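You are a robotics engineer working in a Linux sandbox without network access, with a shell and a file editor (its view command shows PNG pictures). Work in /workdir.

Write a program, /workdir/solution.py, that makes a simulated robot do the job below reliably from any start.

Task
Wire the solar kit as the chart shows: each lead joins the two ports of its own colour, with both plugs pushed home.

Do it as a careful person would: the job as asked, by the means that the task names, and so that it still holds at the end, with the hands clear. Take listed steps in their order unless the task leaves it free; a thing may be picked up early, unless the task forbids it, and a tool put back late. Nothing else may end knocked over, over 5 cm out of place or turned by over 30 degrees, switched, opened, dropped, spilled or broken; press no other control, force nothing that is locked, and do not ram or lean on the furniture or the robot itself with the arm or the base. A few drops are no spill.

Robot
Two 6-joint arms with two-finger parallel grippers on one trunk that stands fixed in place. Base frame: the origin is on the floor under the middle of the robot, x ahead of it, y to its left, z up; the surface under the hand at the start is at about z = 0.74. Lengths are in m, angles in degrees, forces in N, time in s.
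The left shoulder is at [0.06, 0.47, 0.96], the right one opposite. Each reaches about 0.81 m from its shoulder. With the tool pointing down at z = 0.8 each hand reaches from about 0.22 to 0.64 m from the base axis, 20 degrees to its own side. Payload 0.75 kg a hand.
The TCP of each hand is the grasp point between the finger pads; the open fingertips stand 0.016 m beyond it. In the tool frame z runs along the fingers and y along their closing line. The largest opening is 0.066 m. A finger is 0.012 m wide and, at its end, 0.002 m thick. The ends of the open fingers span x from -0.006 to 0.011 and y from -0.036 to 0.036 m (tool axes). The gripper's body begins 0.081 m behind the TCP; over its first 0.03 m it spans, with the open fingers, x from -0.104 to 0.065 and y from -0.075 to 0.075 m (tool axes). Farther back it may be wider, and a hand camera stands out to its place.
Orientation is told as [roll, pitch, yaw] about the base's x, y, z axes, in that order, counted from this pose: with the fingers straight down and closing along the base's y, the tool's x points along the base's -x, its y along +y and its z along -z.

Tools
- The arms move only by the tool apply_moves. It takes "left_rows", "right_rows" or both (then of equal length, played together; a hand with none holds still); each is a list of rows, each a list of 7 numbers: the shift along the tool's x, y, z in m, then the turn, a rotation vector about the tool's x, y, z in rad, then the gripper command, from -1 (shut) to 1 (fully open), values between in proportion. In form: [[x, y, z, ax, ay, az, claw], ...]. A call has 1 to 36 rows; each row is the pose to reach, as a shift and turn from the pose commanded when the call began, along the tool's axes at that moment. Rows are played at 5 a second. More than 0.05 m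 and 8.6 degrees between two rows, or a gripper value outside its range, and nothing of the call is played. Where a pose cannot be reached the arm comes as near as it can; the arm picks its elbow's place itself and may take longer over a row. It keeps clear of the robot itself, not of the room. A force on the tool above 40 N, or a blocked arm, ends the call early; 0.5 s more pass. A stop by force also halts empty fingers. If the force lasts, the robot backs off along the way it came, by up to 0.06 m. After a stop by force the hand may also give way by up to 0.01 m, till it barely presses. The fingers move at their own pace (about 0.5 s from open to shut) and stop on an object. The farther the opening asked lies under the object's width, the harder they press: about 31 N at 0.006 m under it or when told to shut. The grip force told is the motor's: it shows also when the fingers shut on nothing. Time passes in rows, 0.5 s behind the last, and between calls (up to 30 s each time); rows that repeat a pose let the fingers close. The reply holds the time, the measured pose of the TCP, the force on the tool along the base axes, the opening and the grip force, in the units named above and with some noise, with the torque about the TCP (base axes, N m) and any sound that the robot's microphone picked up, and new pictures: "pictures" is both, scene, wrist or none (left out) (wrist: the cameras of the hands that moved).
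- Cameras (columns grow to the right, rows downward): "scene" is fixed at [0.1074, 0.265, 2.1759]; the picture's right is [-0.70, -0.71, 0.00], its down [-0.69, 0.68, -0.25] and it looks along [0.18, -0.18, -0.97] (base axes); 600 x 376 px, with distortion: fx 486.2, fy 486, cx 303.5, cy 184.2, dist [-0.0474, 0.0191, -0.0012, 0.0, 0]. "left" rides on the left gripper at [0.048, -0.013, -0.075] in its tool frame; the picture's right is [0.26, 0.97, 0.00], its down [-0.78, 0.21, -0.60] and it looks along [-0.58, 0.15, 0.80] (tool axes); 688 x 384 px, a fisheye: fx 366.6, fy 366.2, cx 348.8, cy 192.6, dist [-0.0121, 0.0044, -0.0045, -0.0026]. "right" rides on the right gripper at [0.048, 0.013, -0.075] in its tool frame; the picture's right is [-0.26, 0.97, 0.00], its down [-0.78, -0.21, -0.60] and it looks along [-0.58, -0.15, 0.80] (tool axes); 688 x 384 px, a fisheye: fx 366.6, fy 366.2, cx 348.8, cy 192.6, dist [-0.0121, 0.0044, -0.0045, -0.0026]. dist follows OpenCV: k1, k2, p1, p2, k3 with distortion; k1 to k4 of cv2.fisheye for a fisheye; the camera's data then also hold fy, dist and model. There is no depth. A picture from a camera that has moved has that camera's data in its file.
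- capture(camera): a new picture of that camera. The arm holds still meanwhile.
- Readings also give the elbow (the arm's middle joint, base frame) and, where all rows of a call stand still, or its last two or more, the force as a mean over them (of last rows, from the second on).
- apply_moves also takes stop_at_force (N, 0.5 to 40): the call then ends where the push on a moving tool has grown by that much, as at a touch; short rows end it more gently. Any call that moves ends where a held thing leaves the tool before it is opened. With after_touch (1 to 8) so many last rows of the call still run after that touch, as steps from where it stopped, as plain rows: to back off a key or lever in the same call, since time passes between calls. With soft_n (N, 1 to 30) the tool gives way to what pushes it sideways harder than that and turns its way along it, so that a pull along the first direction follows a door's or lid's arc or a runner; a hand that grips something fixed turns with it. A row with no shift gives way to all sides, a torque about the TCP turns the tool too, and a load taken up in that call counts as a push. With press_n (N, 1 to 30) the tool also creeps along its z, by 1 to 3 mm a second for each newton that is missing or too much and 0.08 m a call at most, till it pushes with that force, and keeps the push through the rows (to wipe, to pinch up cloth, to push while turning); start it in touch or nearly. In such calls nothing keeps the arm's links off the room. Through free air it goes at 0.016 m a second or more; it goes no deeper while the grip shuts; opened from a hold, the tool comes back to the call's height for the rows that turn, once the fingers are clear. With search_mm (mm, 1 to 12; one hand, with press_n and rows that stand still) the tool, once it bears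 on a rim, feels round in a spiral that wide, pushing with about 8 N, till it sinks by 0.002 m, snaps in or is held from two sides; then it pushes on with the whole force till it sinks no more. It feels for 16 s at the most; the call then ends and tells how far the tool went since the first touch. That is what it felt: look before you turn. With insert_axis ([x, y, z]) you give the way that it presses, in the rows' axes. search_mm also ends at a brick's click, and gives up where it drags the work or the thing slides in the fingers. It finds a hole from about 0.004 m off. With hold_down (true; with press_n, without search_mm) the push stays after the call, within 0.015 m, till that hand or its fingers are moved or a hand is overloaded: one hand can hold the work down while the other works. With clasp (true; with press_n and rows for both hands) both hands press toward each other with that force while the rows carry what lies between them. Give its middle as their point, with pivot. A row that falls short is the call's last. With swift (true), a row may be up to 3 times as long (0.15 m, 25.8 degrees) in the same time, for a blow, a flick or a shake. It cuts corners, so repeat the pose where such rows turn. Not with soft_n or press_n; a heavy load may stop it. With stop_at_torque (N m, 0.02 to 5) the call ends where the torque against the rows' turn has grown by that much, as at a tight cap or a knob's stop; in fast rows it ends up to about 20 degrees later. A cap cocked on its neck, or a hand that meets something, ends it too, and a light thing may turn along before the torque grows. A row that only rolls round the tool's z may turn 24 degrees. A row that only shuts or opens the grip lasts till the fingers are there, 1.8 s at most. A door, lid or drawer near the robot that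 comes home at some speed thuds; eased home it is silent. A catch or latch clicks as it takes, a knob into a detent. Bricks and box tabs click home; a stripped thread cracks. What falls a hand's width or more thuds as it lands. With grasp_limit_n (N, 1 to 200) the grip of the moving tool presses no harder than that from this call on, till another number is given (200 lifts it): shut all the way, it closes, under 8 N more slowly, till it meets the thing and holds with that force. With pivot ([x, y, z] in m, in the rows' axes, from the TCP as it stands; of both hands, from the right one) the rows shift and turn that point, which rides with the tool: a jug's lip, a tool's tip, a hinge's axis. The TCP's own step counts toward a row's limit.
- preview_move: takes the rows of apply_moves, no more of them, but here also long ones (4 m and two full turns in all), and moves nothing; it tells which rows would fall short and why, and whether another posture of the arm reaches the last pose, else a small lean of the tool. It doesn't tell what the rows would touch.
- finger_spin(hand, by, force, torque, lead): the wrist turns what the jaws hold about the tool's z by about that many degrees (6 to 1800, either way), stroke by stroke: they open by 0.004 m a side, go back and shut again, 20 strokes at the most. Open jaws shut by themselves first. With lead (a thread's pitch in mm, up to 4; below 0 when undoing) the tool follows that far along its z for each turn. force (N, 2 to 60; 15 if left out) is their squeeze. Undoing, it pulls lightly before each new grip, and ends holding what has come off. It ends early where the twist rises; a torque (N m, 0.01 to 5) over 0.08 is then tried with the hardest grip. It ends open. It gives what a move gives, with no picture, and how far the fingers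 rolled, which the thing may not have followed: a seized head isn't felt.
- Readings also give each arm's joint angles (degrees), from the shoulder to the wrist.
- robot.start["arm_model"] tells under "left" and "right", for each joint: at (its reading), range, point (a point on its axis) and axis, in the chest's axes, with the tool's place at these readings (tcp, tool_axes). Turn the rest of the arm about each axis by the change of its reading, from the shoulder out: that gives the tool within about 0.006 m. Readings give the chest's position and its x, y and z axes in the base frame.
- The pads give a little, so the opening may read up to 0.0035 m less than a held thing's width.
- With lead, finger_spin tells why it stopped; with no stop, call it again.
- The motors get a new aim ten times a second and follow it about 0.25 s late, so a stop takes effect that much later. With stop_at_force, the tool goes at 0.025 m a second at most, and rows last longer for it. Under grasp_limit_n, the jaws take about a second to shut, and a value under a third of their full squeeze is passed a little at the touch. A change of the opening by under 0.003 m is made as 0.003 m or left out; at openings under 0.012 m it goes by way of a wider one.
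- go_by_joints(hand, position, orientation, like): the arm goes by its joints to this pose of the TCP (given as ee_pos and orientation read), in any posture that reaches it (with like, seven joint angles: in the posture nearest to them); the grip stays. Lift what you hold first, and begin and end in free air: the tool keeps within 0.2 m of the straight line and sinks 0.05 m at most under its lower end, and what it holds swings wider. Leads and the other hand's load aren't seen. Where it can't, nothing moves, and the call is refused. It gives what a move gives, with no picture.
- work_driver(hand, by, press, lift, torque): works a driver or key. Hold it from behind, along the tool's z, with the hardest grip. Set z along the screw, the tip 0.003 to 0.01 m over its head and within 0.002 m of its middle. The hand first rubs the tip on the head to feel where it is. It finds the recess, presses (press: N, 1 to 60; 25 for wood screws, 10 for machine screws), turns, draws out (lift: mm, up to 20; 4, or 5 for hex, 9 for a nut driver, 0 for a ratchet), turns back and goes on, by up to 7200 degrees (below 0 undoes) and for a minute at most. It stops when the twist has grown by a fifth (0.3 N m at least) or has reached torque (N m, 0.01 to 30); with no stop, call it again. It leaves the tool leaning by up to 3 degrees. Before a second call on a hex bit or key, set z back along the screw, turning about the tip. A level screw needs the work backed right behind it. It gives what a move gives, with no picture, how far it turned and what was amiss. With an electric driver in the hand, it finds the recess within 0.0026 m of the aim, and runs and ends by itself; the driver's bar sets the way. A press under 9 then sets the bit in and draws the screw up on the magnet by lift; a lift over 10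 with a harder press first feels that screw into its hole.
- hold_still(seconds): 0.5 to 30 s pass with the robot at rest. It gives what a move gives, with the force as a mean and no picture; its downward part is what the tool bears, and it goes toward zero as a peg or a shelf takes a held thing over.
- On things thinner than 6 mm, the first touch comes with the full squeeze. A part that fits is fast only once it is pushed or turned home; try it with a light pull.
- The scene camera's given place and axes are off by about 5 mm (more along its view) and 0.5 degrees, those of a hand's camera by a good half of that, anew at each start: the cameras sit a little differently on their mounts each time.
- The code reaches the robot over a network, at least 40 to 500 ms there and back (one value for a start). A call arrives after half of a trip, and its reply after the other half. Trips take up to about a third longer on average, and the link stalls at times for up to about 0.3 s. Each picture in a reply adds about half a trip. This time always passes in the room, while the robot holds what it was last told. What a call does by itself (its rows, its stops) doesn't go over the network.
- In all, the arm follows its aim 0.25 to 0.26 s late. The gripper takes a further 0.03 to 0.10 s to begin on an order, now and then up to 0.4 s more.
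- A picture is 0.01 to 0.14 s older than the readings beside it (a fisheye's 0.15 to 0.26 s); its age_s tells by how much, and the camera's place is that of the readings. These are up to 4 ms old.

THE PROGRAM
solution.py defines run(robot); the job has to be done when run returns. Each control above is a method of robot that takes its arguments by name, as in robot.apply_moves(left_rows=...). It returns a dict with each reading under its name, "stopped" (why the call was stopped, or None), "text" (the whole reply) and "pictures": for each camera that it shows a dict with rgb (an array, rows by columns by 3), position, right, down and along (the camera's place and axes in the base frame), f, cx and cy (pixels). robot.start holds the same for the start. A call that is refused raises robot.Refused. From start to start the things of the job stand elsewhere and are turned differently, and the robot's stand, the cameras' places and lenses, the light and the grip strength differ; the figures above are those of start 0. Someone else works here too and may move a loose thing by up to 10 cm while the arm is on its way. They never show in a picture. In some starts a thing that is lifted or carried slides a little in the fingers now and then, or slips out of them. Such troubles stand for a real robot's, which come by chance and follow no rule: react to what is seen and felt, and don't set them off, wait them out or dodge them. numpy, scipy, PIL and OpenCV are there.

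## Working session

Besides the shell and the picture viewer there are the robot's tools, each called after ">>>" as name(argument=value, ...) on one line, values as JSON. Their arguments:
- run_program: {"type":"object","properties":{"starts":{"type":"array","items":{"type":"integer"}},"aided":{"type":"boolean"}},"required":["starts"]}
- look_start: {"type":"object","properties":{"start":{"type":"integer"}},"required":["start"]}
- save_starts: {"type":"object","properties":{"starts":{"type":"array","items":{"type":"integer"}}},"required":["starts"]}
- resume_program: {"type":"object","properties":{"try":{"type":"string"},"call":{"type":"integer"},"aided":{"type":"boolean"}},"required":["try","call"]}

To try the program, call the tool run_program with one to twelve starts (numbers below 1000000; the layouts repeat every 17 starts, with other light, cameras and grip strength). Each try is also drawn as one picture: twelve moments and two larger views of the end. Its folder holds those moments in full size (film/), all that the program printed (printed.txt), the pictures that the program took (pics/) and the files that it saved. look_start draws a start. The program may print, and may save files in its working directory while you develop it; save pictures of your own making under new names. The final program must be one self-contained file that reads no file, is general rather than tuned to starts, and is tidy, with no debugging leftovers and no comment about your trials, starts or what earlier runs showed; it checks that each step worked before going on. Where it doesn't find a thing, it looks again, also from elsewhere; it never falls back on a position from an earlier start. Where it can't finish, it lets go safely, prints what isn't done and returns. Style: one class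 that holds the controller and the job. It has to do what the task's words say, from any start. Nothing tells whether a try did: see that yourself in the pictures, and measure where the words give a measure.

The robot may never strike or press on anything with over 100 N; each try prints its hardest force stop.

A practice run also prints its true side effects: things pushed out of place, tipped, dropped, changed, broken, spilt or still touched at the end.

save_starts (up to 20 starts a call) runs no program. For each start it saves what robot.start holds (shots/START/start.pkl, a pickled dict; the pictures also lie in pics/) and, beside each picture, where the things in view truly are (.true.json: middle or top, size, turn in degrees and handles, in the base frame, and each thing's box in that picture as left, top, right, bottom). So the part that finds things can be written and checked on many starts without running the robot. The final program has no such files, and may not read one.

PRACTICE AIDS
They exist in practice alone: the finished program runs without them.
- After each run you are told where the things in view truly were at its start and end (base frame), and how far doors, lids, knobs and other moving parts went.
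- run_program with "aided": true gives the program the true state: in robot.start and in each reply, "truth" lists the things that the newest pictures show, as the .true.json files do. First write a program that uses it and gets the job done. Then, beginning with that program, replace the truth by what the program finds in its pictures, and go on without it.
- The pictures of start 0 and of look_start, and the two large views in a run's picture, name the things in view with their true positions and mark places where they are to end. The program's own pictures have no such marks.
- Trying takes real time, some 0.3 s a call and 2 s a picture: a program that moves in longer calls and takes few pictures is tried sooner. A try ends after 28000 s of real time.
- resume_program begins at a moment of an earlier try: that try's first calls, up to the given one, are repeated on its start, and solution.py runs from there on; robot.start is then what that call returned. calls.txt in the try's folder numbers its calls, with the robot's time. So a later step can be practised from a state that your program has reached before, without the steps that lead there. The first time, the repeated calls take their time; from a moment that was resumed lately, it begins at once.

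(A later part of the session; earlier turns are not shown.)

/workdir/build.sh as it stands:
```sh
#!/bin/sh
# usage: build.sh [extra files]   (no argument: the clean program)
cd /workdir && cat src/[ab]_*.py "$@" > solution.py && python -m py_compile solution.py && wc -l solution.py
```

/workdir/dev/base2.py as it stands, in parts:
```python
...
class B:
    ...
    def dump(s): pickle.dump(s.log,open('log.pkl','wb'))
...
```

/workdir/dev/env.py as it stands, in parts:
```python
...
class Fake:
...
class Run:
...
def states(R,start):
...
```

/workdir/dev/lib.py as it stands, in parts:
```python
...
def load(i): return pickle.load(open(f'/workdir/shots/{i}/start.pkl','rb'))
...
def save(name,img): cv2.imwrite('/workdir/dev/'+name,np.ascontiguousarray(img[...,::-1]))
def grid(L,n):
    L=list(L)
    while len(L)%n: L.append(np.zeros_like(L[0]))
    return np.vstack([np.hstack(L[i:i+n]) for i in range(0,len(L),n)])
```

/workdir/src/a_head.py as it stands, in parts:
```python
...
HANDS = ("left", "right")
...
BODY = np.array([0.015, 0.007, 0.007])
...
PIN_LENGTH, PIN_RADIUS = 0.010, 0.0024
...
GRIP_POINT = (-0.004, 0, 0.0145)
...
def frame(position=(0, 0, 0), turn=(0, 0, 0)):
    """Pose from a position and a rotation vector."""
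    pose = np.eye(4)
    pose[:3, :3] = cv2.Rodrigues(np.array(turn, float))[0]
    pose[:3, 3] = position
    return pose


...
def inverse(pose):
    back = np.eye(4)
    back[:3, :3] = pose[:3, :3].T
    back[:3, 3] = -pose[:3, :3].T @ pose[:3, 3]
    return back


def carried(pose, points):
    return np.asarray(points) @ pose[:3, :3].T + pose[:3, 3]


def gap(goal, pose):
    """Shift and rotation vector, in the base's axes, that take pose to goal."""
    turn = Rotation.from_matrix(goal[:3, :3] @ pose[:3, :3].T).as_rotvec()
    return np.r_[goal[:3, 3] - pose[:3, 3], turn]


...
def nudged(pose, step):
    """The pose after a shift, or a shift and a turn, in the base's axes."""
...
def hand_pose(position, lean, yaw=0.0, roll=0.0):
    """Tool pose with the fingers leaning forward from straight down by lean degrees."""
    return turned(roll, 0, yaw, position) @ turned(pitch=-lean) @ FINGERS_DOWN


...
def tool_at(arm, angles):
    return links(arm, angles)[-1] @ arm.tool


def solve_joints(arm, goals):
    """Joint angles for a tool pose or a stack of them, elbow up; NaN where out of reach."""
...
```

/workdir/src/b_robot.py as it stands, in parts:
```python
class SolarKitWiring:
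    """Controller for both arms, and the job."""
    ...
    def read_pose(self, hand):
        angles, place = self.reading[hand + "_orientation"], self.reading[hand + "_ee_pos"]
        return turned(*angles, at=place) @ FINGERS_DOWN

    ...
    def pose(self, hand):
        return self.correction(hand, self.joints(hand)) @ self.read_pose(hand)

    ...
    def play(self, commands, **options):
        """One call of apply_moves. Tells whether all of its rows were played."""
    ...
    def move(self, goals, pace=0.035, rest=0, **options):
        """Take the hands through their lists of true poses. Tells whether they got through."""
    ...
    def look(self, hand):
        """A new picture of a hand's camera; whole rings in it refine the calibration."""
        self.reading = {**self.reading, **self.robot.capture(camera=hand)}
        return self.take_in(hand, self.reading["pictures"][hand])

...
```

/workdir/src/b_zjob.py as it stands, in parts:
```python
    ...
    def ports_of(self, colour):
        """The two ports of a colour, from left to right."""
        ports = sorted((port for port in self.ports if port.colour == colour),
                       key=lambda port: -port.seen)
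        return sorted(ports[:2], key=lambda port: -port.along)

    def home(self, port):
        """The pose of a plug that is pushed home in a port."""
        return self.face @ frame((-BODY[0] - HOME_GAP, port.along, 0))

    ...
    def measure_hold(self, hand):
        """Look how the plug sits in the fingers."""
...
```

```bash
cd /workdir && cat dev/x_exp_v1.py | tail -50; tail -50 runs/005*/printed.txt
```

```text
            goals={}
            for hand in HANDS:
                x,y,z,lean,yaw,roll=stations[order[hand][k]]; s=SIDE[hand]
                goals[hand]=[hand_pose((x,s*y,z),lean,s*yaw,s*roll)]
            self.move(goals,rest=2)
            for hand in HANDS:
                self.report('cal %.0f'%self.margin(hand,goals[hand][0]),hand); self.look(hand)
        print(len(self.sightings),self.face[:3,3],heading(self.face),[(p.colour,round(p.along*1000,1),p.seen) for p in sorted(self.ports,key=lambda p:-p.along)])
        for h in HANDS: e=self.errors[h]; print('    ',np.degrees(e[:6]),e[6:9]*1000,np.degrees(e[9:]))

    def port_pose(self, port):
        return self.face @ frame((0, port.along, 0))

    def trial(self, hand, centre, yaw, port, lean, off, mode):
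        plug=turned(yaw=yaw,at=centre)@frame((0.002,0,0)); hold=hand_pose((-0.002,0,0.013),lean)
        grasp=plug@hold
        self.opening[hand]=0.036
        self.move({hand:[nudged(self.goal[hand],(-0.02,0,0.04)),grasp@frame((0,0,-0.11)),grasp@frame((0,0,-0.05))]},rest=1); self.report('hover %.0f'%self.margin(hand,grasp),hand); self.settle(hand); self.look(hand)
        self.move({hand:[grasp@frame((0,0,-0.018))]},pace=0.015,rest=1); self.report('near',hand); self.settle(hand)
        self.move({hand:[grasp]},pace=0.008,rest=1); self.report('down',hand); self.look(hand)
        self.set_fingers(hand,0); self.report('shut',hand); self.look(hand)
        hold=inverse(plug)@self.pose(hand); hold[1,3]=0; print('hold',hold[:3,3])
        home=self.port_pose(port)@frame((-BODY_LENGTH/2,*off)); at=lambda d: home@frame((-d,0,0))@hand_pose(hold[:3,3],lean)
        self.move({hand:[nudged(grasp,(-0.01,0,0.10)),nudged(at(0.085),(0,0,0.04)),at(0.08),at(0.055)]},rest=1); self.report('standoff %.0f'%self.margin(hand,at(0)),hand); self.settle(hand); self.look(hand)
        for d in (0.032,0.014):
            self.move({hand:[at(d)]},pace=0.008,rest=1); self.report('d %.3f'%d,hand); self.settle(hand)
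        self.look(hand)
        if mode=='rows':
            for d in (0.009,0.006,0.003,0,-0.003,-0.006,-0.009,-0.012,-0.015):
                ok=self.move({hand:[at(d)]},pace=0.003,rest=2); self.report('push %.3f'%d,hand)
                if not ok: break
        else:
            self.goal[hand]=at(0)
            self.play({hand:[self.aim[hand]]*10},press_n=22,search_mm=4,insert_axis=(self.pose(hand)[:3,:3].T@self.face[:3,0]).tolist()); self.report('search',hand)
            self.aim[hand]=self.read_pose(hand)
        self.look(hand)
        self.set_fingers(hand,0.03); self.report('open',hand); self.look(hand)
        self.move({hand:[nudged(at(0.03),(0,0,0.035))]},rest=2); self.report('back',hand); self.look(hand)
        print([ (t['name'],t['centre'],t['yaw'],t['tilt']) for t in self.reading.get('truth',[]) if t['name']==port.colour+' plug'], 'home', home[:3,3])


def run(robot):
    np.set_printoptions(linewidth=200,suppress=True,precision=4)
    w=SolarKitWiring(robot)
    w.survey_kit()
    w.move({'right':[hand_pose((0.36,-0.42,0.92),20)],'left':[hand_pose((0.40,0.1,0.88),30)]})
    P=sorted([p for p in w.ports if p.colour=='white'],key=lambda p:-p.along)
    w.trial('left',(0.461,0.045,0.747),19,P[0],35,(0,0),'rows')
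    w.trial('left',(0.479,-0.012,0.747),18,P[1],35,(0,0),'search')
    w.move({'left':[hand_pose((0.36,0.42,0.92),20)]})
cal 35 l t 2.9 P [360.  329.2 919.8] miss [0.  0.8 0.2] [ 0.6 -0.3 -0.1] F [4.8, -3.9, 1.0] op 0.0661 0.0 
cal 35 r t 2.9 P [ 359.4 -327.   919.3] miss [ 0.6 -3.   0.7] [-0.5 -0.6  0.5] F [8.5, 6.1, -0.9] op 0.0661 0.0 ['taken']
cal 24 l t 7.5 P [415.1 398.4 867.3] miss [4.9 1.6 2.7] [ 0.6 -0.6 -0.4] F [-7.1, 1.8, 2.4] op 0.0661 0.1 
cal 25 r t 7.5 P [448.1 -51.7 863.4] miss [ 1.9  1.7 -3.4] [-0.5 -0.3  0.5] F [-8.4, -14.9, 1.5] op 0.0661 0.1 ['taken']
cal 17 l t 13.2 P [429.  301.  841.3] miss [ 1.  -1.  -1.3] [ 0.4 -0.1 -0.4] F [-5.4, 3.2, 4.6] op 0.0661 0.0 
cal 37 r t 13.2 P [ 420.3 -100.6  830.1] miss [-0.3  0.6  9.9] [ 0.6 -0.3  0.2] F [10.4, 12.9, -4.5] op 0.0661 0.1 ['taken']
cal 44 l t 18.3 P [418.6 239.9 881.2] miss [ 1.4  0.1 -1.2] [ 0.5  0.  -0.1] F [-4.1, 7.5, 0.6] op 0.0661 0.1 
cal 34 r t 18.3 P [ 440.3 -161.4  843.6] miss [-0.3  1.4  6.4] [ 0.3 -0.7  0.5] F [7.8, 9.4, -5.7] op 0.0661 0.1 ['taken']
cal 39 l t 22.8 P [439.3 160.8 850.5] miss [ 0.7 -0.8 -0.5] [ 0.  -0.1 -0.3] F [-5.0, 6.5, 2.9] op 0.0661 0.0 
cal 40 r t 22.8 P [ 419.3 -236.2  875.2] miss [ 0.7 -3.8  4.8] [-0.1 -0.6 -0.3] F [7.3, 9.9, -6.7] op 0.0661 0.0 ['taken']
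cal 39 l t 27.6 P [417.8  99.9 841.4] miss [ 2.2  0.1 -1.4] [ 0.1 -0.2  0. ] F [-6.9, 6.8, 1.3] op 0.0661 0.0 
cal 13 r t 27.6 P [ 430.6 -297.7  836.9] miss [-0.6 -2.3  3.1] [-0.2 -0.8  0.2] F [7.9, 6.4, -6.3] op 0.0661 0.0 ['taken']
cal 24 l t 33.1 P [449.2  50.4 861.5] miss [ 0.8 -0.4 -1.5] [ 0.2 -0.3 -0.2] F [-7.4, 12.1, 1.1] op 0.0661 0.0 
cal 21 r t 33.1 P [ 420.  -396.1  864.9] miss [ 0.  -3.9  5.1] [-0.9 -0.7 -0.3] F [9.4, 4.4, -5.5] op 0.0661 0.1 ['taken']
49 [0.5361 0.     0.7838] -0.7094738040875261 [('yellow', np.float64(379.6), 4), ('red', np.float64(271.4), 5), ('white', np.float64(179.6), 4), ('yellow', np.float64(102.5), 4), ('red', np.float64(66.4), 3), ('white', np.float64(30.4), 3), ('orange', np.float64(-5.8), 3), ('green', np.float64(-41.9), 2), ('blue', np.float64(-78.0), 4), ('purple', np.float64(-114.1), 3), ('orange', np.float64(-181.1), 2), ('green', np.float64(-261.3), 3), ('blue', np.float64(-343.4), 5), ('purple', np.float64(-417.9), 4)]
     [ 1.011  -0.2809  0.1905 -0.7097 -2.1405  0.2628] [ 1.0856  0.3345 -4.1315] [-0.2251  0.122   0.0681]
     [-1.1088 -0.4213  0.0331  0.8674  2.4304  1.3985] [-0.5656  1.6814  2.0232] [0.0408 0.1974 0.18  ]
hover 12 l t 39.0 P [433.4  38.  803.2] miss [ 0.5 -2.3 -2.2] [-0.3 -0.2 -0.4] F [-8.2, 11.9, 4.3] op 0.0361 0.1 
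near l t 41.3 P [450.7  40.4 775. ] miss [ 0.5  1.2 -0.3] [ 0.1 -0.3  0.1] F [-7.7, 11.8, 4.9] op 0.0361 0.0 
down l t 43.0 P [460.   44.1 760. ] miss [ 1.   0.9 -0. ] [0.3 0.1 0. ] F [-8.5, 11.3, 4.9] op 0.0361 0.1 
shut l t 45.3 P [460.7  43.7 760. ] miss [0.3 1.3 0. ] [0.2 0.3 0.1] F [-6.2, 8.5, 4.8] op 0.0129 33.4 
hold [-0.0027  0.      0.013 ]
standoff 25 l t 49.5 P [466.1 180.6 796.6] miss [-0.9  0.1  0.2] [0.4 0.3 0.3] F [-6.2, 5.6, 4.1] op 0.0129 33.5 
d 0.032 l t 51.9 P [486.  177.8 796.4] miss [2.2 2.7 0.4] [0.5 0.1 0.2] F [-7.5, 7.3, 3.2] op 0.0129 33.2 
d 0.014 l t 53.5 P [506.3 179.9 795.7] miss [-0.2  0.3  1.2] [-0.2  0.  -0. ] F [-8.1, 7.2, 2.8] op 0.0129 33.1 
push 0.009 l t 55.9 P [511.1 180.3 796.9] miss [ 0.  -0.1 -0.1] [-0.2  0.1  0.1] F [-7.2, 5.8, 3.0] op 0.0129 33.5 
push 0.006 l t 57.3 P [513.4 179.7 796.8] miss [ 0.7  0.4 -0. ] [-0.2  0.1  0.1] F [-9.0, 7.2, 4.0] op 0.0129 33.8 
push 0.003 l t 58.8 P [515.2 178.8 795.6] miss [2.  1.3 1.2] [-0.3 -0.1  0.2] F [-10.9, 7.3, 3.9] op 0.0129 33.1 
push 0.000 l t 60.3 P [516.1 178.5 794.9] miss [4.  1.5 1.9] [-0.4 -0.2  0.1] F [-12.7, 7.6, 3.5] op 0.0129 33.2 
push -0.003 l t 61.7 P [518.5 178.2 795.1] miss [4.6 1.8 1.7] [-0.4 -0.3 -0.1] F [-16.9, 11.3, 6.4] op 0.0129 33.3 
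push -0.006 l t 63.2 P [520.8 178.3 795. ] miss [5.3 1.7 1.8] [-0.5 -0.4 -0.1] F [-17.0, 10.9, 6.4] op 0.0129 33.3 
push -0.009 l t 64.7 P [522.7 178.2 794.8] miss [6.4 1.7 2. ] [-0.7 -0.5  0. ] F [-21.1, 13.4, 8.1] op 0.0129 33.1 ['heard: snap']
push -0.012 l t 66.1 P [522.9 177.9 794.4] miss [9.2 2.  2.4] [-0.8 -0.8  0.1] F [-24.8, 15.0, 12.6] op 0.0129 33.0 
push -0.015 l t 67.4 P [522.8 178.2 794.5] miss [12.3  1.7  2.3] [-1.2 -1.   0.1] F [-3.7, 2.8, 2.7] op 0.0129 33.0 ['stops so far: 1, the hardest at 40 N', 'stopped in row 3 (left hand): the force on the tool passed its limit at 40 N (the readings are from after the stop); the commanded pose is now the measured one']
open l t 71.1 P [522.4 178.1 794.7] miss [12.8  1.7  2.1] [-1.2 -1.1 -0.1] F [-1.6, 1.8, 0.1] op 0.0297 0.2 ['stops so far: 1, the hardest at 40 N']
back l t 73.5 P [491.6 182.4 823.7] miss [-1.5 -2.   8.1] [-0.5 -0.4 -0. ] F [9.6, -7.6, -7.1] op 0.0297 0.0 ['stops so far: 1, the hardest at 40 N']
[('white plug', [0.52, 0.185, 0.782], -89.0, 90), ('white plug', [0.482, -0.014, 0.747], -81.0, 90)] home [0.5229 0.18   0.7838]
hover -8 l t 77.9 P [455.1 -17.9 802.7] miss [-3.4 -3.  -1.7] [-0.8  0.5 -0.2] F [-10.1, 16.6, 3.3] op 0.0358 0.0 ['stops so far: 1, the hardest at 40 N']
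near l t 79.9 P [461.1 -17.3 790.2] miss [  8.1   2.1 -15.5] [0.2 0.5 0.4] F [2.8, -5.9, 2.1] op 0.0358 0.1 ['left hand out of reach, approached as far as the arm can: row 2 (row 2: joint 2 at its end (1 is at the shoulder); short by 0.006 m and 0.0 degrees)', 'stops so far: 1, the hardest at 40 N']
down l t 81.2 P [463.  -16.2 784.9] miss [ 16.    4.2 -24.9] [0.4 0.3 0.4] F [2.4, -3.5, 2.5] op 0.0358 0.0 ['left hand out of reach, approached as far as the arm can: row 2 (row 2: joint 2 at its end (1 is at the shoulder); short by 0.009 m and 0.0 degrees)', 'stops so far: 1, the hardest at 40 N']
shut l t 83.3 P [462.1 -15.6 781.5] miss [ 16.9   3.6 -21.5] [0.3 0.  0.5] F [4.8, -7.5, 0.6] op 0.0 26.0 ['stops so far: 1, the hardest at 40 N']
hold [-0.0192  0.      0.0343]
standoff 18 l t 87.6 P [453.9  38.6 797.8] miss [-7.5 -6.6 20.1] [-0.2 -0.9 -0.9] F [-6.9, 10.3, 3.1] op 0.0 26.2 ['stops so far: 1, the hardest at 40 N']
d 0.032 l t 90.2 P [466.7  29.4 816.4] miss [2.6 2.5 1.5] [ 0.3 -0.3  0.4] F [-3.6, 5.5, 2.1] op 0.0 26.3 ['stops so far: 1, the hardest at 40 N']
d 0.014 l t 91.8 P [487.8  30.  819.4] miss [-0.5  1.7 -1.5] [0.2 0.2 0.2] F [-8.7, 13.8, 2.6] op 0.0 25.6 ['stops so far: 1, the hardest at 40 N']
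search l t 98.8 P [524.4  27.6 817.3] miss [-23.    4.    0.6] [-1.  -1.6  0.8] F [6.4, -7.5, 0.9] op 0.0 1.2 ['the left tool went since the first touch: [0.0003, -0.0027, -0.0025]', 'stops so far: 2, the hardest at 40 N', 'stopped in row 10 (left hand): the force on the tool passed its limit at 40 N (the readings are from after the stop); the commanded pose is now the measured one']
open l t 102.1 P [524.   27.4 817.1] miss [-22.7   4.1   0.7] [-1.  -1.7  0.9] F [-2.8, 4.1, -0.7] op 0.03 0.1 ['stops so far: 2, the hardest at 40 N']
back l t 104.7 P [474.2  31.9 844.5] miss [-2.9 -0.1  8.4] [-0.9 -0.3 -0. ] F [9.0, -12.1, -5.0] op 0.03 0.0 ['stops so far: 2, the hardest at 40 N']
[('white plug', [0.52, 0.185, 0.782], -89.0, 90), ('white plug', [0.482, -0.014, 0.747], -81.0, 90)] home [0.5205 0.0313 0.7836]
```

```bash
cd /workdir && cat > dev/t.py <<'E'
exec(open('dev/env.py').read())
R=Run('007'); S=[s for s in states(R,3) if s.whole]
w=SolarKitWiring(Fake(3))
import matplotlib
E
python dev/t.py; cat > dev/t.py <<'E'
exec(open('dev/env.py').read())
R=Run('007'); S=[s for s in states(R,3) if s.whole]
w=SolarKitWiring(Fake(3))
ims=[]
for hand in HANDS:
    T=[s for s in S if s.hand==hand and s.n<500]
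    dq=np.array([solve_joints(w.arm[hand],s.aim)-solve_joints(w.arm[hand],s.tool) for s in T]); tau=np.array([s.tau for s in T]); q=np.array([s.q for s in T])
    ok=np.isfinite(dq).all(1)&(np.abs(dq).max(1)<0.12)
    print(hand,ok.sum(),len(T))
    for j in range(6):
        A=np.c_[dq[ok,j],np.ones(ok.sum())]; c=np.linalg.lstsq(A,tau[ok,j],rcond=None)[0]
        print(j,c,'res',np.std(A@c-tau[ok,j]),'std',tau[ok,j].std())
        im=np.full((300,300,3),255,np.uint8); sx=140/np.abs(dq[ok,j]).max(); sy=140/np.abs(tau[ok,j]).max()
        cv2.line(im,(0,150),(300,150),(200,200,200)); cv2.line(im,(150,0),(150,300),(200,200,200))
        for a,b in zip(dq[ok,j],tau[ok,j]): cv2.circle(im,(int(150+a*sx),int(150-b*sy)),2,(0,0,200),-1)
        cv2.putText(im,'%s j%d dq%.1f tau%.2f'%(hand[0],j,np.degrees(140/sx),140/sy),(3,14),0,0.45,(0,0,0)); ims.append(im)
save('o.png',grid(ims,6))
E
python dev/t.py
```

```text
left 200 200
0 [44.11  0.56] res 1.0590793122022621 std 1.1469289711579518
1 [55.15 -0.34] res 1.3975228117776892 std 1.5406555778630215
2 [137.18  -0.28] res 2.269257318798995 std 2.7177019108821474
3 [ 0.84 -0.25] res 0.3574207003334756 std 0.35752794928320947
4 [51.54 -1.46] res 2.0364577949441944 std 2.086836562408837
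5 [ 0.35 -0.  ] res 0.07001049795655157 std 0.07014844927174681
right 122 122
0 [19.52  0.29] res 1.1151550101430419 std 1.1355934029395198
1 [ 1.69 -0.33] res 1.2764842056922552 std 1.2767422353716522
2 [163.62  -0.05] res 2.7535090831785087 std 3.5213066263904245
3 [-3.54 -0.17] res 0.26712586650688447 std 0.27143026797801295
4 [35.75 -1.12] res 2.5525733815667815 std 2.573396605699547
5 [-0.13  0.01] res 0.06615615373178341 std 0.06618545598306796Traceback (most recent call last):
  File "/workdir/dev/t.py", line 4, in <module>
    import matplotlib
ModuleNotFoundError: No module named 'matplotlib'
```

```bash
cd /workdir && cat > dev/t.py <<'E'
exec(open('dev/env.py').read())
R=Run('007'); S=[s for s in states(R,3) if s.whole]
w=SolarKitWiring(Fake(3))
for hand in HANDS:
    T=[s for s in S if s.hand==hand and s.n<900]
    for s in T: s.d=solve_joints(w.arm[hand],s.aim)-solve_joints(w.arm[hand],s.tool)
    T=[s for s in T if np.isfinite(s.d).all() and np.abs(s.d).max()<0.12]
    for name,M in (('full',lambda s:np.linalg.inv(s.J.T)[:3]),('pos',lambda s:np.linalg.pinv(s.J[:3].T)),('first3',lambda s:np.c_[np.linalg.inv(s.J[:3,:3].T),np.zeros((3,3))])):
        A=np.concatenate([np.c_[-M(s)*s.d,-M(s)] for s in T]); b=np.concatenate([s.W[:3] for s in T])
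        c=np.linalg.lstsq(A,b,rcond=None)[0]; print(hand,name,c,'res',np.std(A@c-b),np.median(np.abs(A@c-b)),'std',b.std())
for s in S:
    if s.hand=='left' and 79<=s.n<=89 or s.hand=='right' and 47<=s.n<=59: print(s.n,s.hand,np.degrees(s.d),s.W,'tau',s.tau,'tauF',-s.J[:3].T@s.W[:3])
E
python dev/t.py
```

```text
left full [ 59.82 200.78  11.06 -29.65 -45.    24.77  -0.4    0.34   0.09   0.49   0.55  -0.17] res 4.778477668905275 2.722429350359644 std 8.76799862037701
left pos [   75.16   155.     243.82   -28.35   192.22 -8289.72     1.16    -1.15     2.1     -3.63    -3.01   -66.09] res 4.849377653838858 2.744272538820626 std 8.76799862037701
left first3 [ 39.2  155.45  58.05   0.    -0.    -0.     0.1   -0.6   -0.97   0.     0.     0.  ] res 5.531256219017494 3.3857520871290507 std 8.76799862037701
right full [   7.68  107.85   21.82  -48.26 -112.23   12.42   -0.26    1.02   -0.7    -0.46    0.29   -0.24] res 5.585747022346653 3.4269066877935837 std 9.013161698767634
right pos [  118.52    51.96   228.98   186.98   214.21 -2182.93    -0.25    -1.76     1.74     0.98    -6.51  -111.69] res 5.996699654387965 3.5523799208810543 std 9.013161698767634
right first3 [-1.37 54.16 69.44 -0.    0.    0.    0.04  0.47 -1.2   0.    0.    0.  ] res 6.830438276970013 4.48848138831363 std 9.013161698767634
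47 right [ 0.01  0.38 -0.33 -0.24 -0.25  0.18] [ -8.2  -13.4    5.    -0.3   -0.08  -0.17] tau [ 1.44  0.48 -2.99 -0.18 -2.33  0.1 ] tauF [ 1.27  0.69 -2.78 -0.28 -1.99  0.  ]
48 right [ 0.03  0.56 -0.72  0.1   0.1  -0.04] [ -9.   -14.3    5.1   -0.28  -0.07  -0.14] tau [ 1.58  0.42 -3.17 -0.17 -2.45  0.1 ] tauF [ 1.44  0.61 -2.97 -0.28 -2.15 -0.  ]
50 right [-0.14  0.17 -0.09  0.01 -0.14  0.02] [ -9.3  -15.     4.2    0.23  -0.13   0.27] tau [ 1.42  0.19 -3.13 -0.19 -2.01  0.08] tauF [ 1.69 -0.07 -3.39 -0.3  -2.37  0.  ]
51 right [-0.29  0.26 -0.13 -0.1  -0.16  0.12] [-10.6  -15.3    4.6    0.17  -0.1    0.27] tau [ 0.99  0.27 -3.24 -0.22 -2.07  0.11] tauF [ 1.26  0.08 -3.43 -0.33 -2.39 -0.  ]
52 right [-0.86  0.24 -0.16 -0.65 -0.6   0.33] [-14.6  -18.1    6.9   -0.02  -0.06   0.02] tau [ 0.4   0.88 -3.74 -0.37 -2.74  0.04] tauF [ 0.42  0.87 -3.75 -0.44 -2.74 -0.  ]
53 right [-1.34  0.1  -0.22 -0.82 -0.21  0.53] [-15.2  -17.7    5.8    0.14  -0.03   0.17] tau [-0.3   0.24 -3.99 -0.51 -2.5   0.05] tauF [-0.13  0.11 -4.12 -0.53 -2.72  0.01]
54 right [-1.7   0.12 -0.27 -1.1  -0.39  0.54] [-17.2  -18.9    5.2    0.13  -0.02   0.18] tau [-0.85 -0.53 -4.76 -0.68 -2.77  0.05] tauF [-0.67 -0.65 -4.88 -0.7  -2.99 -0.  ]
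55 right [-2.07  0.29 -0.75 -0.86 -0.14  0.26] [-17.5  -18.4    5.5    0.12   0.     0.17] tau [-1.25 -0.31 -4.55 -0.69 -2.66  0.04] tauF [-1.08 -0.41 -4.65 -0.7  -2.86 -0.  ]
56 right [-2.54 -0.07 -0.27 -1.05 -0.4   0.22] [-20.   -20.2    5.8    0.09   0.01   0.13] tau [-1.81 -0.64 -5.15 -0.84 -3.    0.04] tauF [-1.68 -0.7  -5.21 -0.84 -3.14  0.01]
57 right [-2.93 -0.06 -0.32 -1.21 -0.44  0.06] [-21.8  -20.5    6.6    0.08   0.04   0.12] tau [-2.68 -0.32 -5.11 -0.95 -3.02  0.03] tauF [-2.56 -0.37 -5.15 -0.92 -3.15  0.  ]
58 right [-0.84 -2.2   1.37 -0.65 -0.69  0.4 ] [ 10.6   20.7  -10.3   -0.2    0.16  -0.26] tau [-3.37 -3.    2.34 -0.23  2.78 -0.09] tauF [-3.63 -2.74  2.6  -0.1   3.12  0.02]
59 right [-0.02 -1.8   0.68  0.06 -0.28 -0.22] [ 9.8  15.9  -7.   -0.17  0.1  -0.23] tau [-1.88 -1.55  2.42 -0.    2.16 -0.09] tauF [-2.11 -1.35  2.62  0.09  2.45 -0.01]
79 left [ 0.27  0.1   0.23 -0.56 -0.54  0.48] [-6.6   9.3   4.3   0.26 -0.05  0.22] tau [ 1.29  0.44 -2.43 -0.31 -2.27  0.  ] tauF [ 1.07  0.63 -2.24 -0.35 -1.93 -0.  ]
81 left [-0.    0.23 -0.12 -0.4  -0.39  0.34] [-8.3   9.9   4.    0.33 -0.13  0.17] tau [ 0.85  0.03 -2.91 -0.35 -2.4   0.09] tauF [ 0.68  0.23 -2.71 -0.5  -2.04  0.  ]
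82 left [-0.09  0.39 -0.55  0.13  0.03 -0.37] [-8.3  11.5   4.1  -0.03 -0.11 -0.13] tau [ 1.39  0.2  -2.87 -0.29 -2.27  0.08] tauF [ 1.52  0.12 -2.96 -0.42 -2.38  0.  ]
84 left [-0.19  0.    0.27 -0.64 -0.46  0.49] [-8.9  11.4   3.4   0.18 -0.08  0.05] tau [ 1.36 -0.43 -3.29 -0.38 -2.55  0.08] tauF [ 1.31 -0.33 -3.19 -0.51 -2.39  0.  ]
85 left [-0.29  0.11  0.04 -0.83 -0.59  0.57] [-10.9   11.8    4.6    0.22  -0.1    0.12] tau [ 0.84  0.04 -3.33 -0.45 -2.73  0.05] tauF [ 0.72  0.16 -3.22 -0.58 -2.49 -0.  ]
86 left [-0.88  0.17 -0.   -1.35 -1.35  0.03] [-23.9   23.8   12.1   -0.13  -0.18  -0.04] tau [ 0.57  2.06 -5.56 -0.98 -4.96 -0.07] tauF [ 0.61  1.85 -5.77 -1.06 -5.1  -0.01]
88 left [-1.02 -0.06  0.04 -0.64 -1.41 -0.6 ] [-9.1   0.7   8.8   0.23  0.07  0.56] tau [-3.01  4.17  0.96 -0.33 -0.8  -0.27] tauF [-3.57  4.4   1.19 -0.14 -0.25 -0.  ]
89 left [-1.07 -0.09  0.21 -0.85 -1.78 -0.56] [-3.6   4.1  -0.5  -0.06 -0.09 -0.16] tau [ 0.16 -1.12 -1.67 -0.27 -0.73  0.08] tauF [ 0.32 -1.22 -1.77 -0.38 -0.89 -0.  ]
```

```bash
cd /workdir && cat > dev/mkstate.py <<'E'
# usage: mkstate.py RUN START CALL  -> dev/state.pkl for resume experiments
exec(open('dev/env.py').read())
name,start,call=sys.argv[1],int(sys.argv[2]),int(sys.argv[3])
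R=Run(name); S=states(R,start); e=R.log['end']
aim={h:[s for s in S if s.hand==h and s.n<=call][-1].aim for h in HANDS}
st=load(start)
pickle.dump(dict(aim=aim,face=e['face'],errors=e['errors'],ports=e['ports'],start={k:v for k,v in st.items() if k!='pictures'}),open('dev/state.pkl','wb'))
print(e['face'],e['errors'],[(p['colour'],round(p['along'],4)) for p in e['ports']])
E
python dev/mkstate.py 007 3 83
cat > dev/x_base.py <<'E'

import pickle as _pickle, traceback as _tb
np.set_printoptions(linewidth=240,suppress=True,precision=2)
_LOG=dict(calls=[],views=[],fits=[])
class _Robot:
    def __init__(s,r,start): s.r=r; s.start={**start,**r.start}; s.Refused=r.Refused; s.n=0
    def __getattr__(s,name):
        f=getattr(s.r,name)
        def call(**k):
            rep=f(**k); s.n+=1
            _LOG['calls'].append((name,k,{a:b for a,b in rep.items() if a!='pictures'}))
            return rep
        return call
def _extra(r): return [l[:250] for l in r['text'].split('\n') if not l.startswith(('left_','right_','t:','chest','left joints','right joints','stops so far','taken','truth'))] or ''
def boot(robot):
    st=_pickle.load(open('/workdir/dev/state.pkl','rb'))
    print('start keys',[k for k in robot.start if k not in st['start']],'arm_model' in robot.start)
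    w=SolarKitWiring(_Robot(robot,st['start'])); w.aim=st['aim']; w.face=st['face']; w.errors=st['errors']; w.ports=[Record(**p) for p in st['ports']]
    w.note_rings=lambda v:False; w.middle=np.median([p.along for p in w.ports]); w.goal={h:w.pose(h) for h in HANDS}
    return w
def tip(w,hand,port):
    """pin tip relative to the port's mouth, mm, and plug angles"""
    p=inverse(w.face@frame((0,port.along,0)))@w.pose(hand)@inverse(w.held[hand].hold)
    return carried(p,(BODY[0]+PIN_LENGTH,0,0))*1000,Rotation.from_matrix(p[:3,:3]).as_euler('xyz',degrees=True)
def dq(w,hand): return np.degrees(solve_joints(w.arm[hand],w.aim[hand])-solve_joints(w.arm[hand],w.read_pose(hand)))
def say(w,hand,port,label):
    t,a=tip(w,hand,port); r=w.reading
    print('%3d %-10s tip'%(w.robot.n,label),t,a.round(1),'dq',dq(w,hand),'F',r[hand+'_force'],r[hand+'_moment'],'%.1f'%(r[hand+'_opening']*1000),_extra(r))
def run(robot):
    w=boot(robot)
    try: experiment(w)
    except Exception: print(_tb.format_exc())
    _pickle.dump(_LOG,open('log.pkl','wb'))
E
cat > dev/x1.py <<'E'
def experiment(w):
    hand='left'; port=w.ports_of('white')[1]; w.opening[hand]=0.0
    w.held[hand]=held=Record(colour='white',hold=hand_pose(GRIP_POINT,42))
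    print(w.robot.preview_move(left_rows=[[0,0,0,0,0,0,-1]])['text'])
    for _ in range(2): f=w.measure_hold(hand); print(f.score,held.hold[:3,3])
    say(w,hand,port,'start')
    arm=w.arm[hand]; q0=solve_joints(arm,w.aim[hand]); off=gap(w.aim[hand],tool_at(arm,q0))
    def cmd(q,n=3,**k): return w.play({hand:[nudged(tool_at(arm,q),off)]*n},**k)
    # free-air hysteresis of each joint
    for j in range(6):
        for d in (0.5,1,1.5,0.5,0,-0.5,-1,-1.5,-0.5,0):
            cmd(q0+np.radians(d)*np.eye(6)[j]*(0.6 if j in (0,) else 1)); say(w,hand,port,'j%d %+.1f'%(j,d))
    at=lambda back: w.home(port)@frame((-back,0,0))@held.hold
    w.lag[hand]=gap(w.aim[hand],w.read_pose(hand))
    for b in (0.04,0.03,0.022,0.014): w.move({hand:[at(b)]},pace=0.004,rest=2); say(w,hand,port,'at %.0f'%(b*1000)); w.lag[hand]+=0.5*gap(w.goal[hand],w.pose(hand))*(b<0.035)
    axis=(w.pose(hand)[:3,:3].T@w.face[:3,0]).tolist()
    w.play({hand:[w.aim[hand]]*10},press_n=15,search_mm=4,insert_axis=axis); say(w,hand,port,'search'); print(w.reading['t'])
    w.look(hand)
E
./build.sh dev/x_base.py dev/x1.py
```

```text
[[ 1.    0.01  0.    0.54]
 [-0.01  1.    0.    0.  ]
 [ 0.    0.    1.    0.78]
 [ 0.    0.    0.    1.  ]] {'left': array([ 0.02, -0.01,  0.01, -0.01, -0.04,  0.  ,  0.  , -0.  , -0.  , -0.  ,  0.  ,  0.  ]), 'right': array([-0.02, -0.01,  0.  ,  0.02,  0.04,  0.02, -0.  ,  0.  ,  0.  ,  0.  ,  0.  ,  0.  ])} [('red', np.float64(0.2718)), ('red', np.float64(0.0667)), ('green', np.float64(-0.0415)), ('yellow', np.float64(0.3797)), ('yellow', np.float64(0.1028)), ('white', np.float64(0.0307)), ('orange', np.float64(-0.0054)), ('purple', np.float64(-0.4173)), ('blue', np.float64(-0.3431)), ('blue', np.float64(-0.0775)), ('purple', np.float64(-0.1135)), ('orange', np.float64(-0.1807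)), ('green', np.float64(-0.261)), ('white', np.float64(0.1799))]
947 solution.py
```

>>> resume_program(try="007_start3", call=83, aided=true)

```text
start 3: the program ran to its end; ended at 259 s after 69 calls; force stops 0; side effects: solar white lead b is still touched; picture: runs/008_start3/film.png
truly, at the start (base frame, m): yellow lead middle [0.313, 0.209, 0.744]; yellow plug middle [0.406, 0.295, 0.747], turned -60.0 degrees; yellow plug middle [0.437, 0.245, 0.747], turned -65.0 degrees; red lead middle [0.364, -0.097, 0.744]; red plug middle [0.485, -0.073, 0.747], turned -94.0 degrees; red plug middle [0.492, -0.128, 0.747], turned -91.0 degrees; white lead middle [0.351, -0.022, 0.744]; white plug middle [0.461, 0.045, 0.747], turned -71.0 degrees; white plug middle [0.479, -0.012, 0.747], turned -72.0 degrees; orange lead middle [0.345, -0.382, 0.744]; orange plug middle [0.473, -0.388, 0.747], turned -107.0 degrees; orange plug middle [0.455, -0.445, 0.747], turned -107.0 degrees; green lead middle [0.311, 0.336, 0.743]; green plug middle [0.417, 0.407, 0.747], turned -70.0 degrees; green plug middle [0.438, 0.351, 0.747], turned -70.0 degrees; blue lead middle [0.35, -0.31, 0.744]
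truly, at the end (base frame, m): yellow lead middle [0.313, 0.209, 0.744]; yellow plug middle [0.406, 0.295, 0.747], turned -60.0 degrees; yellow plug middle [0.437, 0.245, 0.747], turned -65.0 degrees; red lead middle [0.38, -0.071, 0.744]; red plug middle [0.511, -0.064, 0.747], turned -104.0 degrees; red plug middle [0.492, -0.128, 0.747], turned -95.0 degrees; white lead middle [0.369, 0.012, 0.749]; white plug middle [0.464, 0.054, 0.747], turned -81.0 degrees; white plug middle [0.51, 0.025, 0.775], turned -94.0 degrees; orange lead middle [0.345, -0.382, 0.744]; orange plug middle [0.473, -0.388, 0.747], turned -107.0 degrees; orange plug middle [0.455, -0.445, 0.747], turned -107.0 degrees; green lead middle [0.311, 0.336, 0.743]; green plug middle [0.417, 0.407, 0.747], turned -70.0 degrees; green plug middle [0.438, 0.351, 0.747], turned -70.0 degrees; blue lead middle [0.35, -0.31, 0.744]
 -4.96] [0.7 1.  0.1] dq [ 0.07 -0.29  0.04 -0.5  -0.27  0.22] F [-4.3, 8.0, 1.6] [-0.26, -0.03, -0.21] 12.9 
 53 j4 +0.0    tip [-12.61  -0.8   -4.95] [0.7 1.  0.1] dq [ 0.07 -0.29  0.04 -0.5   0.23  0.22] F [3.4, -6.3, -1.8] [0.01, 0.05, 0.18] 12.9 
 54 j5 +0.5    tip [-12.88   0.38  -5.08] [0.8 1.  0.3] dq [ 0.06 -0.24 -0.08 -0.44  0.04  0.48] F [-3.8, 4.4, -0.8] [-0.15, -0.11, -0.29] 12.9 
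 55 j5 +1.0    tip [-12.78   0.41  -4.99] [0.3 1.1 0.8] dq [ 0.07 -0.25 -0.04 -0.48  0.04  0.35] F [-4.9, 8.8, 0.9] [-0.16, -0.1, -0.2] 12.9 
 56 j5 +1.5    tip [-12.27   0.62  -4.53] [-0.3  0.9  1.6] dq [ 0.05 -0.28  0.02 -0.22 -0.03 -0.31] F [1.5, -2.4, 0.1] [-0.02, 0.09, 0.11] 12.9 
 57 j5 +0.5    tip [-12.15   0.51  -4.4 ] [0.5 0.9 0.7] dq [ 0.06 -0.3   0.07 -0.23 -0.1  -0.07] F [-1.7, 3.3, 0.2] [-0.25, -0.03, -0.17] 12.9 
 58 j5 +0.0    tip [-12.14   0.42  -4.29] [0.9 0.8 0.4] dq [ 0.04 -0.31  0.11 -0.24 -0.17 -0.03] F [-1.1, 2.4, -0.3] [-0.21, -0.11, -0.24] 12.9 
 59 j5 -0.5    tip [-12.14   0.37  -4.28] [1.1 0.8 0.2] dq [ 0.04 -0.31  0.11 -0.23 -0.17 -0.31] F [1.7, -1.6, -0.7] [-0.14, 0.05, -0.02] 12.9 
 60 j5 -1.0    tip [-12.12   0.22  -4.36] [ 1.4  0.8 -0.2] dq [ 0.05 -0.29  0.04 -0.18 -0.08 -0.34] F [-2.6, 3.9, 0.2] [-0.12, -0.02, -0.14] 12.9 
 61 j5 -1.5    tip [-12.13   0.13  -4.29] [ 1.8  0.9 -0.6] dq [ 0.06 -0.3   0.13 -0.34 -0.17 -0.15] F [-2.3, 3.0, 0.5] [-0.2, -0.09, -0.22] 12.9 
 62 j5 -0.5    tip [-12.34   0.28  -4.41] [ 1.4  0.9 -0.1] dq [ 0.04 -0.31  0.12 -0.36 -0.2   0.25] F [2.4, -2.6, -1.9] [0.0, -0.12, -0.16] 12.9 
 63 j5 +0.0    tip [-12.43   0.29  -4.5 ] [ 1.4  0.9 -0.1] dq [ 0.03 -0.31  0.1  -0.35 -0.19  0.72] F [-0.3, 2.0, -0.6] [0.01, -0.08, -0.14] 12.9 
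 64 at 40      tip [-31.43   3.49 -11.92] [0.6 0.7 0.7] dq [ 0.17 -1.62  0.51 -0.66 -0.37  0.46] F [10.2, -14.9, -7.7] [0.18, 0.08, 0.27] 12.9 
 65 at 30      tip [-24.38   3.02  -6.84] [0.5 0.4 0.4] dq [-0.13 -0.65 -0.48 -0.22 -0.33 -0.02] F [-2.8, 2.3, -2.7] [0.26, -0.1, 0.12] 12.9 
 66 at 22      tip [-12.26  -2.54   6.67] [-0.6 -0.3  0. ] dq [-0.1   0.08 -0.04 -0.44 -0.28  0.36] F [-6.3, 7.2, 3.6] [0.14, -0.02, 0.12] 12.9 
 67 at 14      tip [-4.44 -0.83  3.93] [-0.6 -0.4  0.1] dq [-0.1   0.28 -0.49  0.19  0.03 -0.52] F [-8.2, 10.4, 4.0] [0.29, -0.04, 0.13] 12.9 
 68 search     tip [  0.27 -12.95  -7.4 ] [ 0.1  0.9 -3.6] dq [ 0.45 -2.16  2.86 -2.98  1.69  5.95] F [2.9, -18.8, -5.7] [0.12, 0.16, 0.11] 12.9 ['the left tool went since the first touch: [0.0003, -0.0066, -0.008]']
258.4
```

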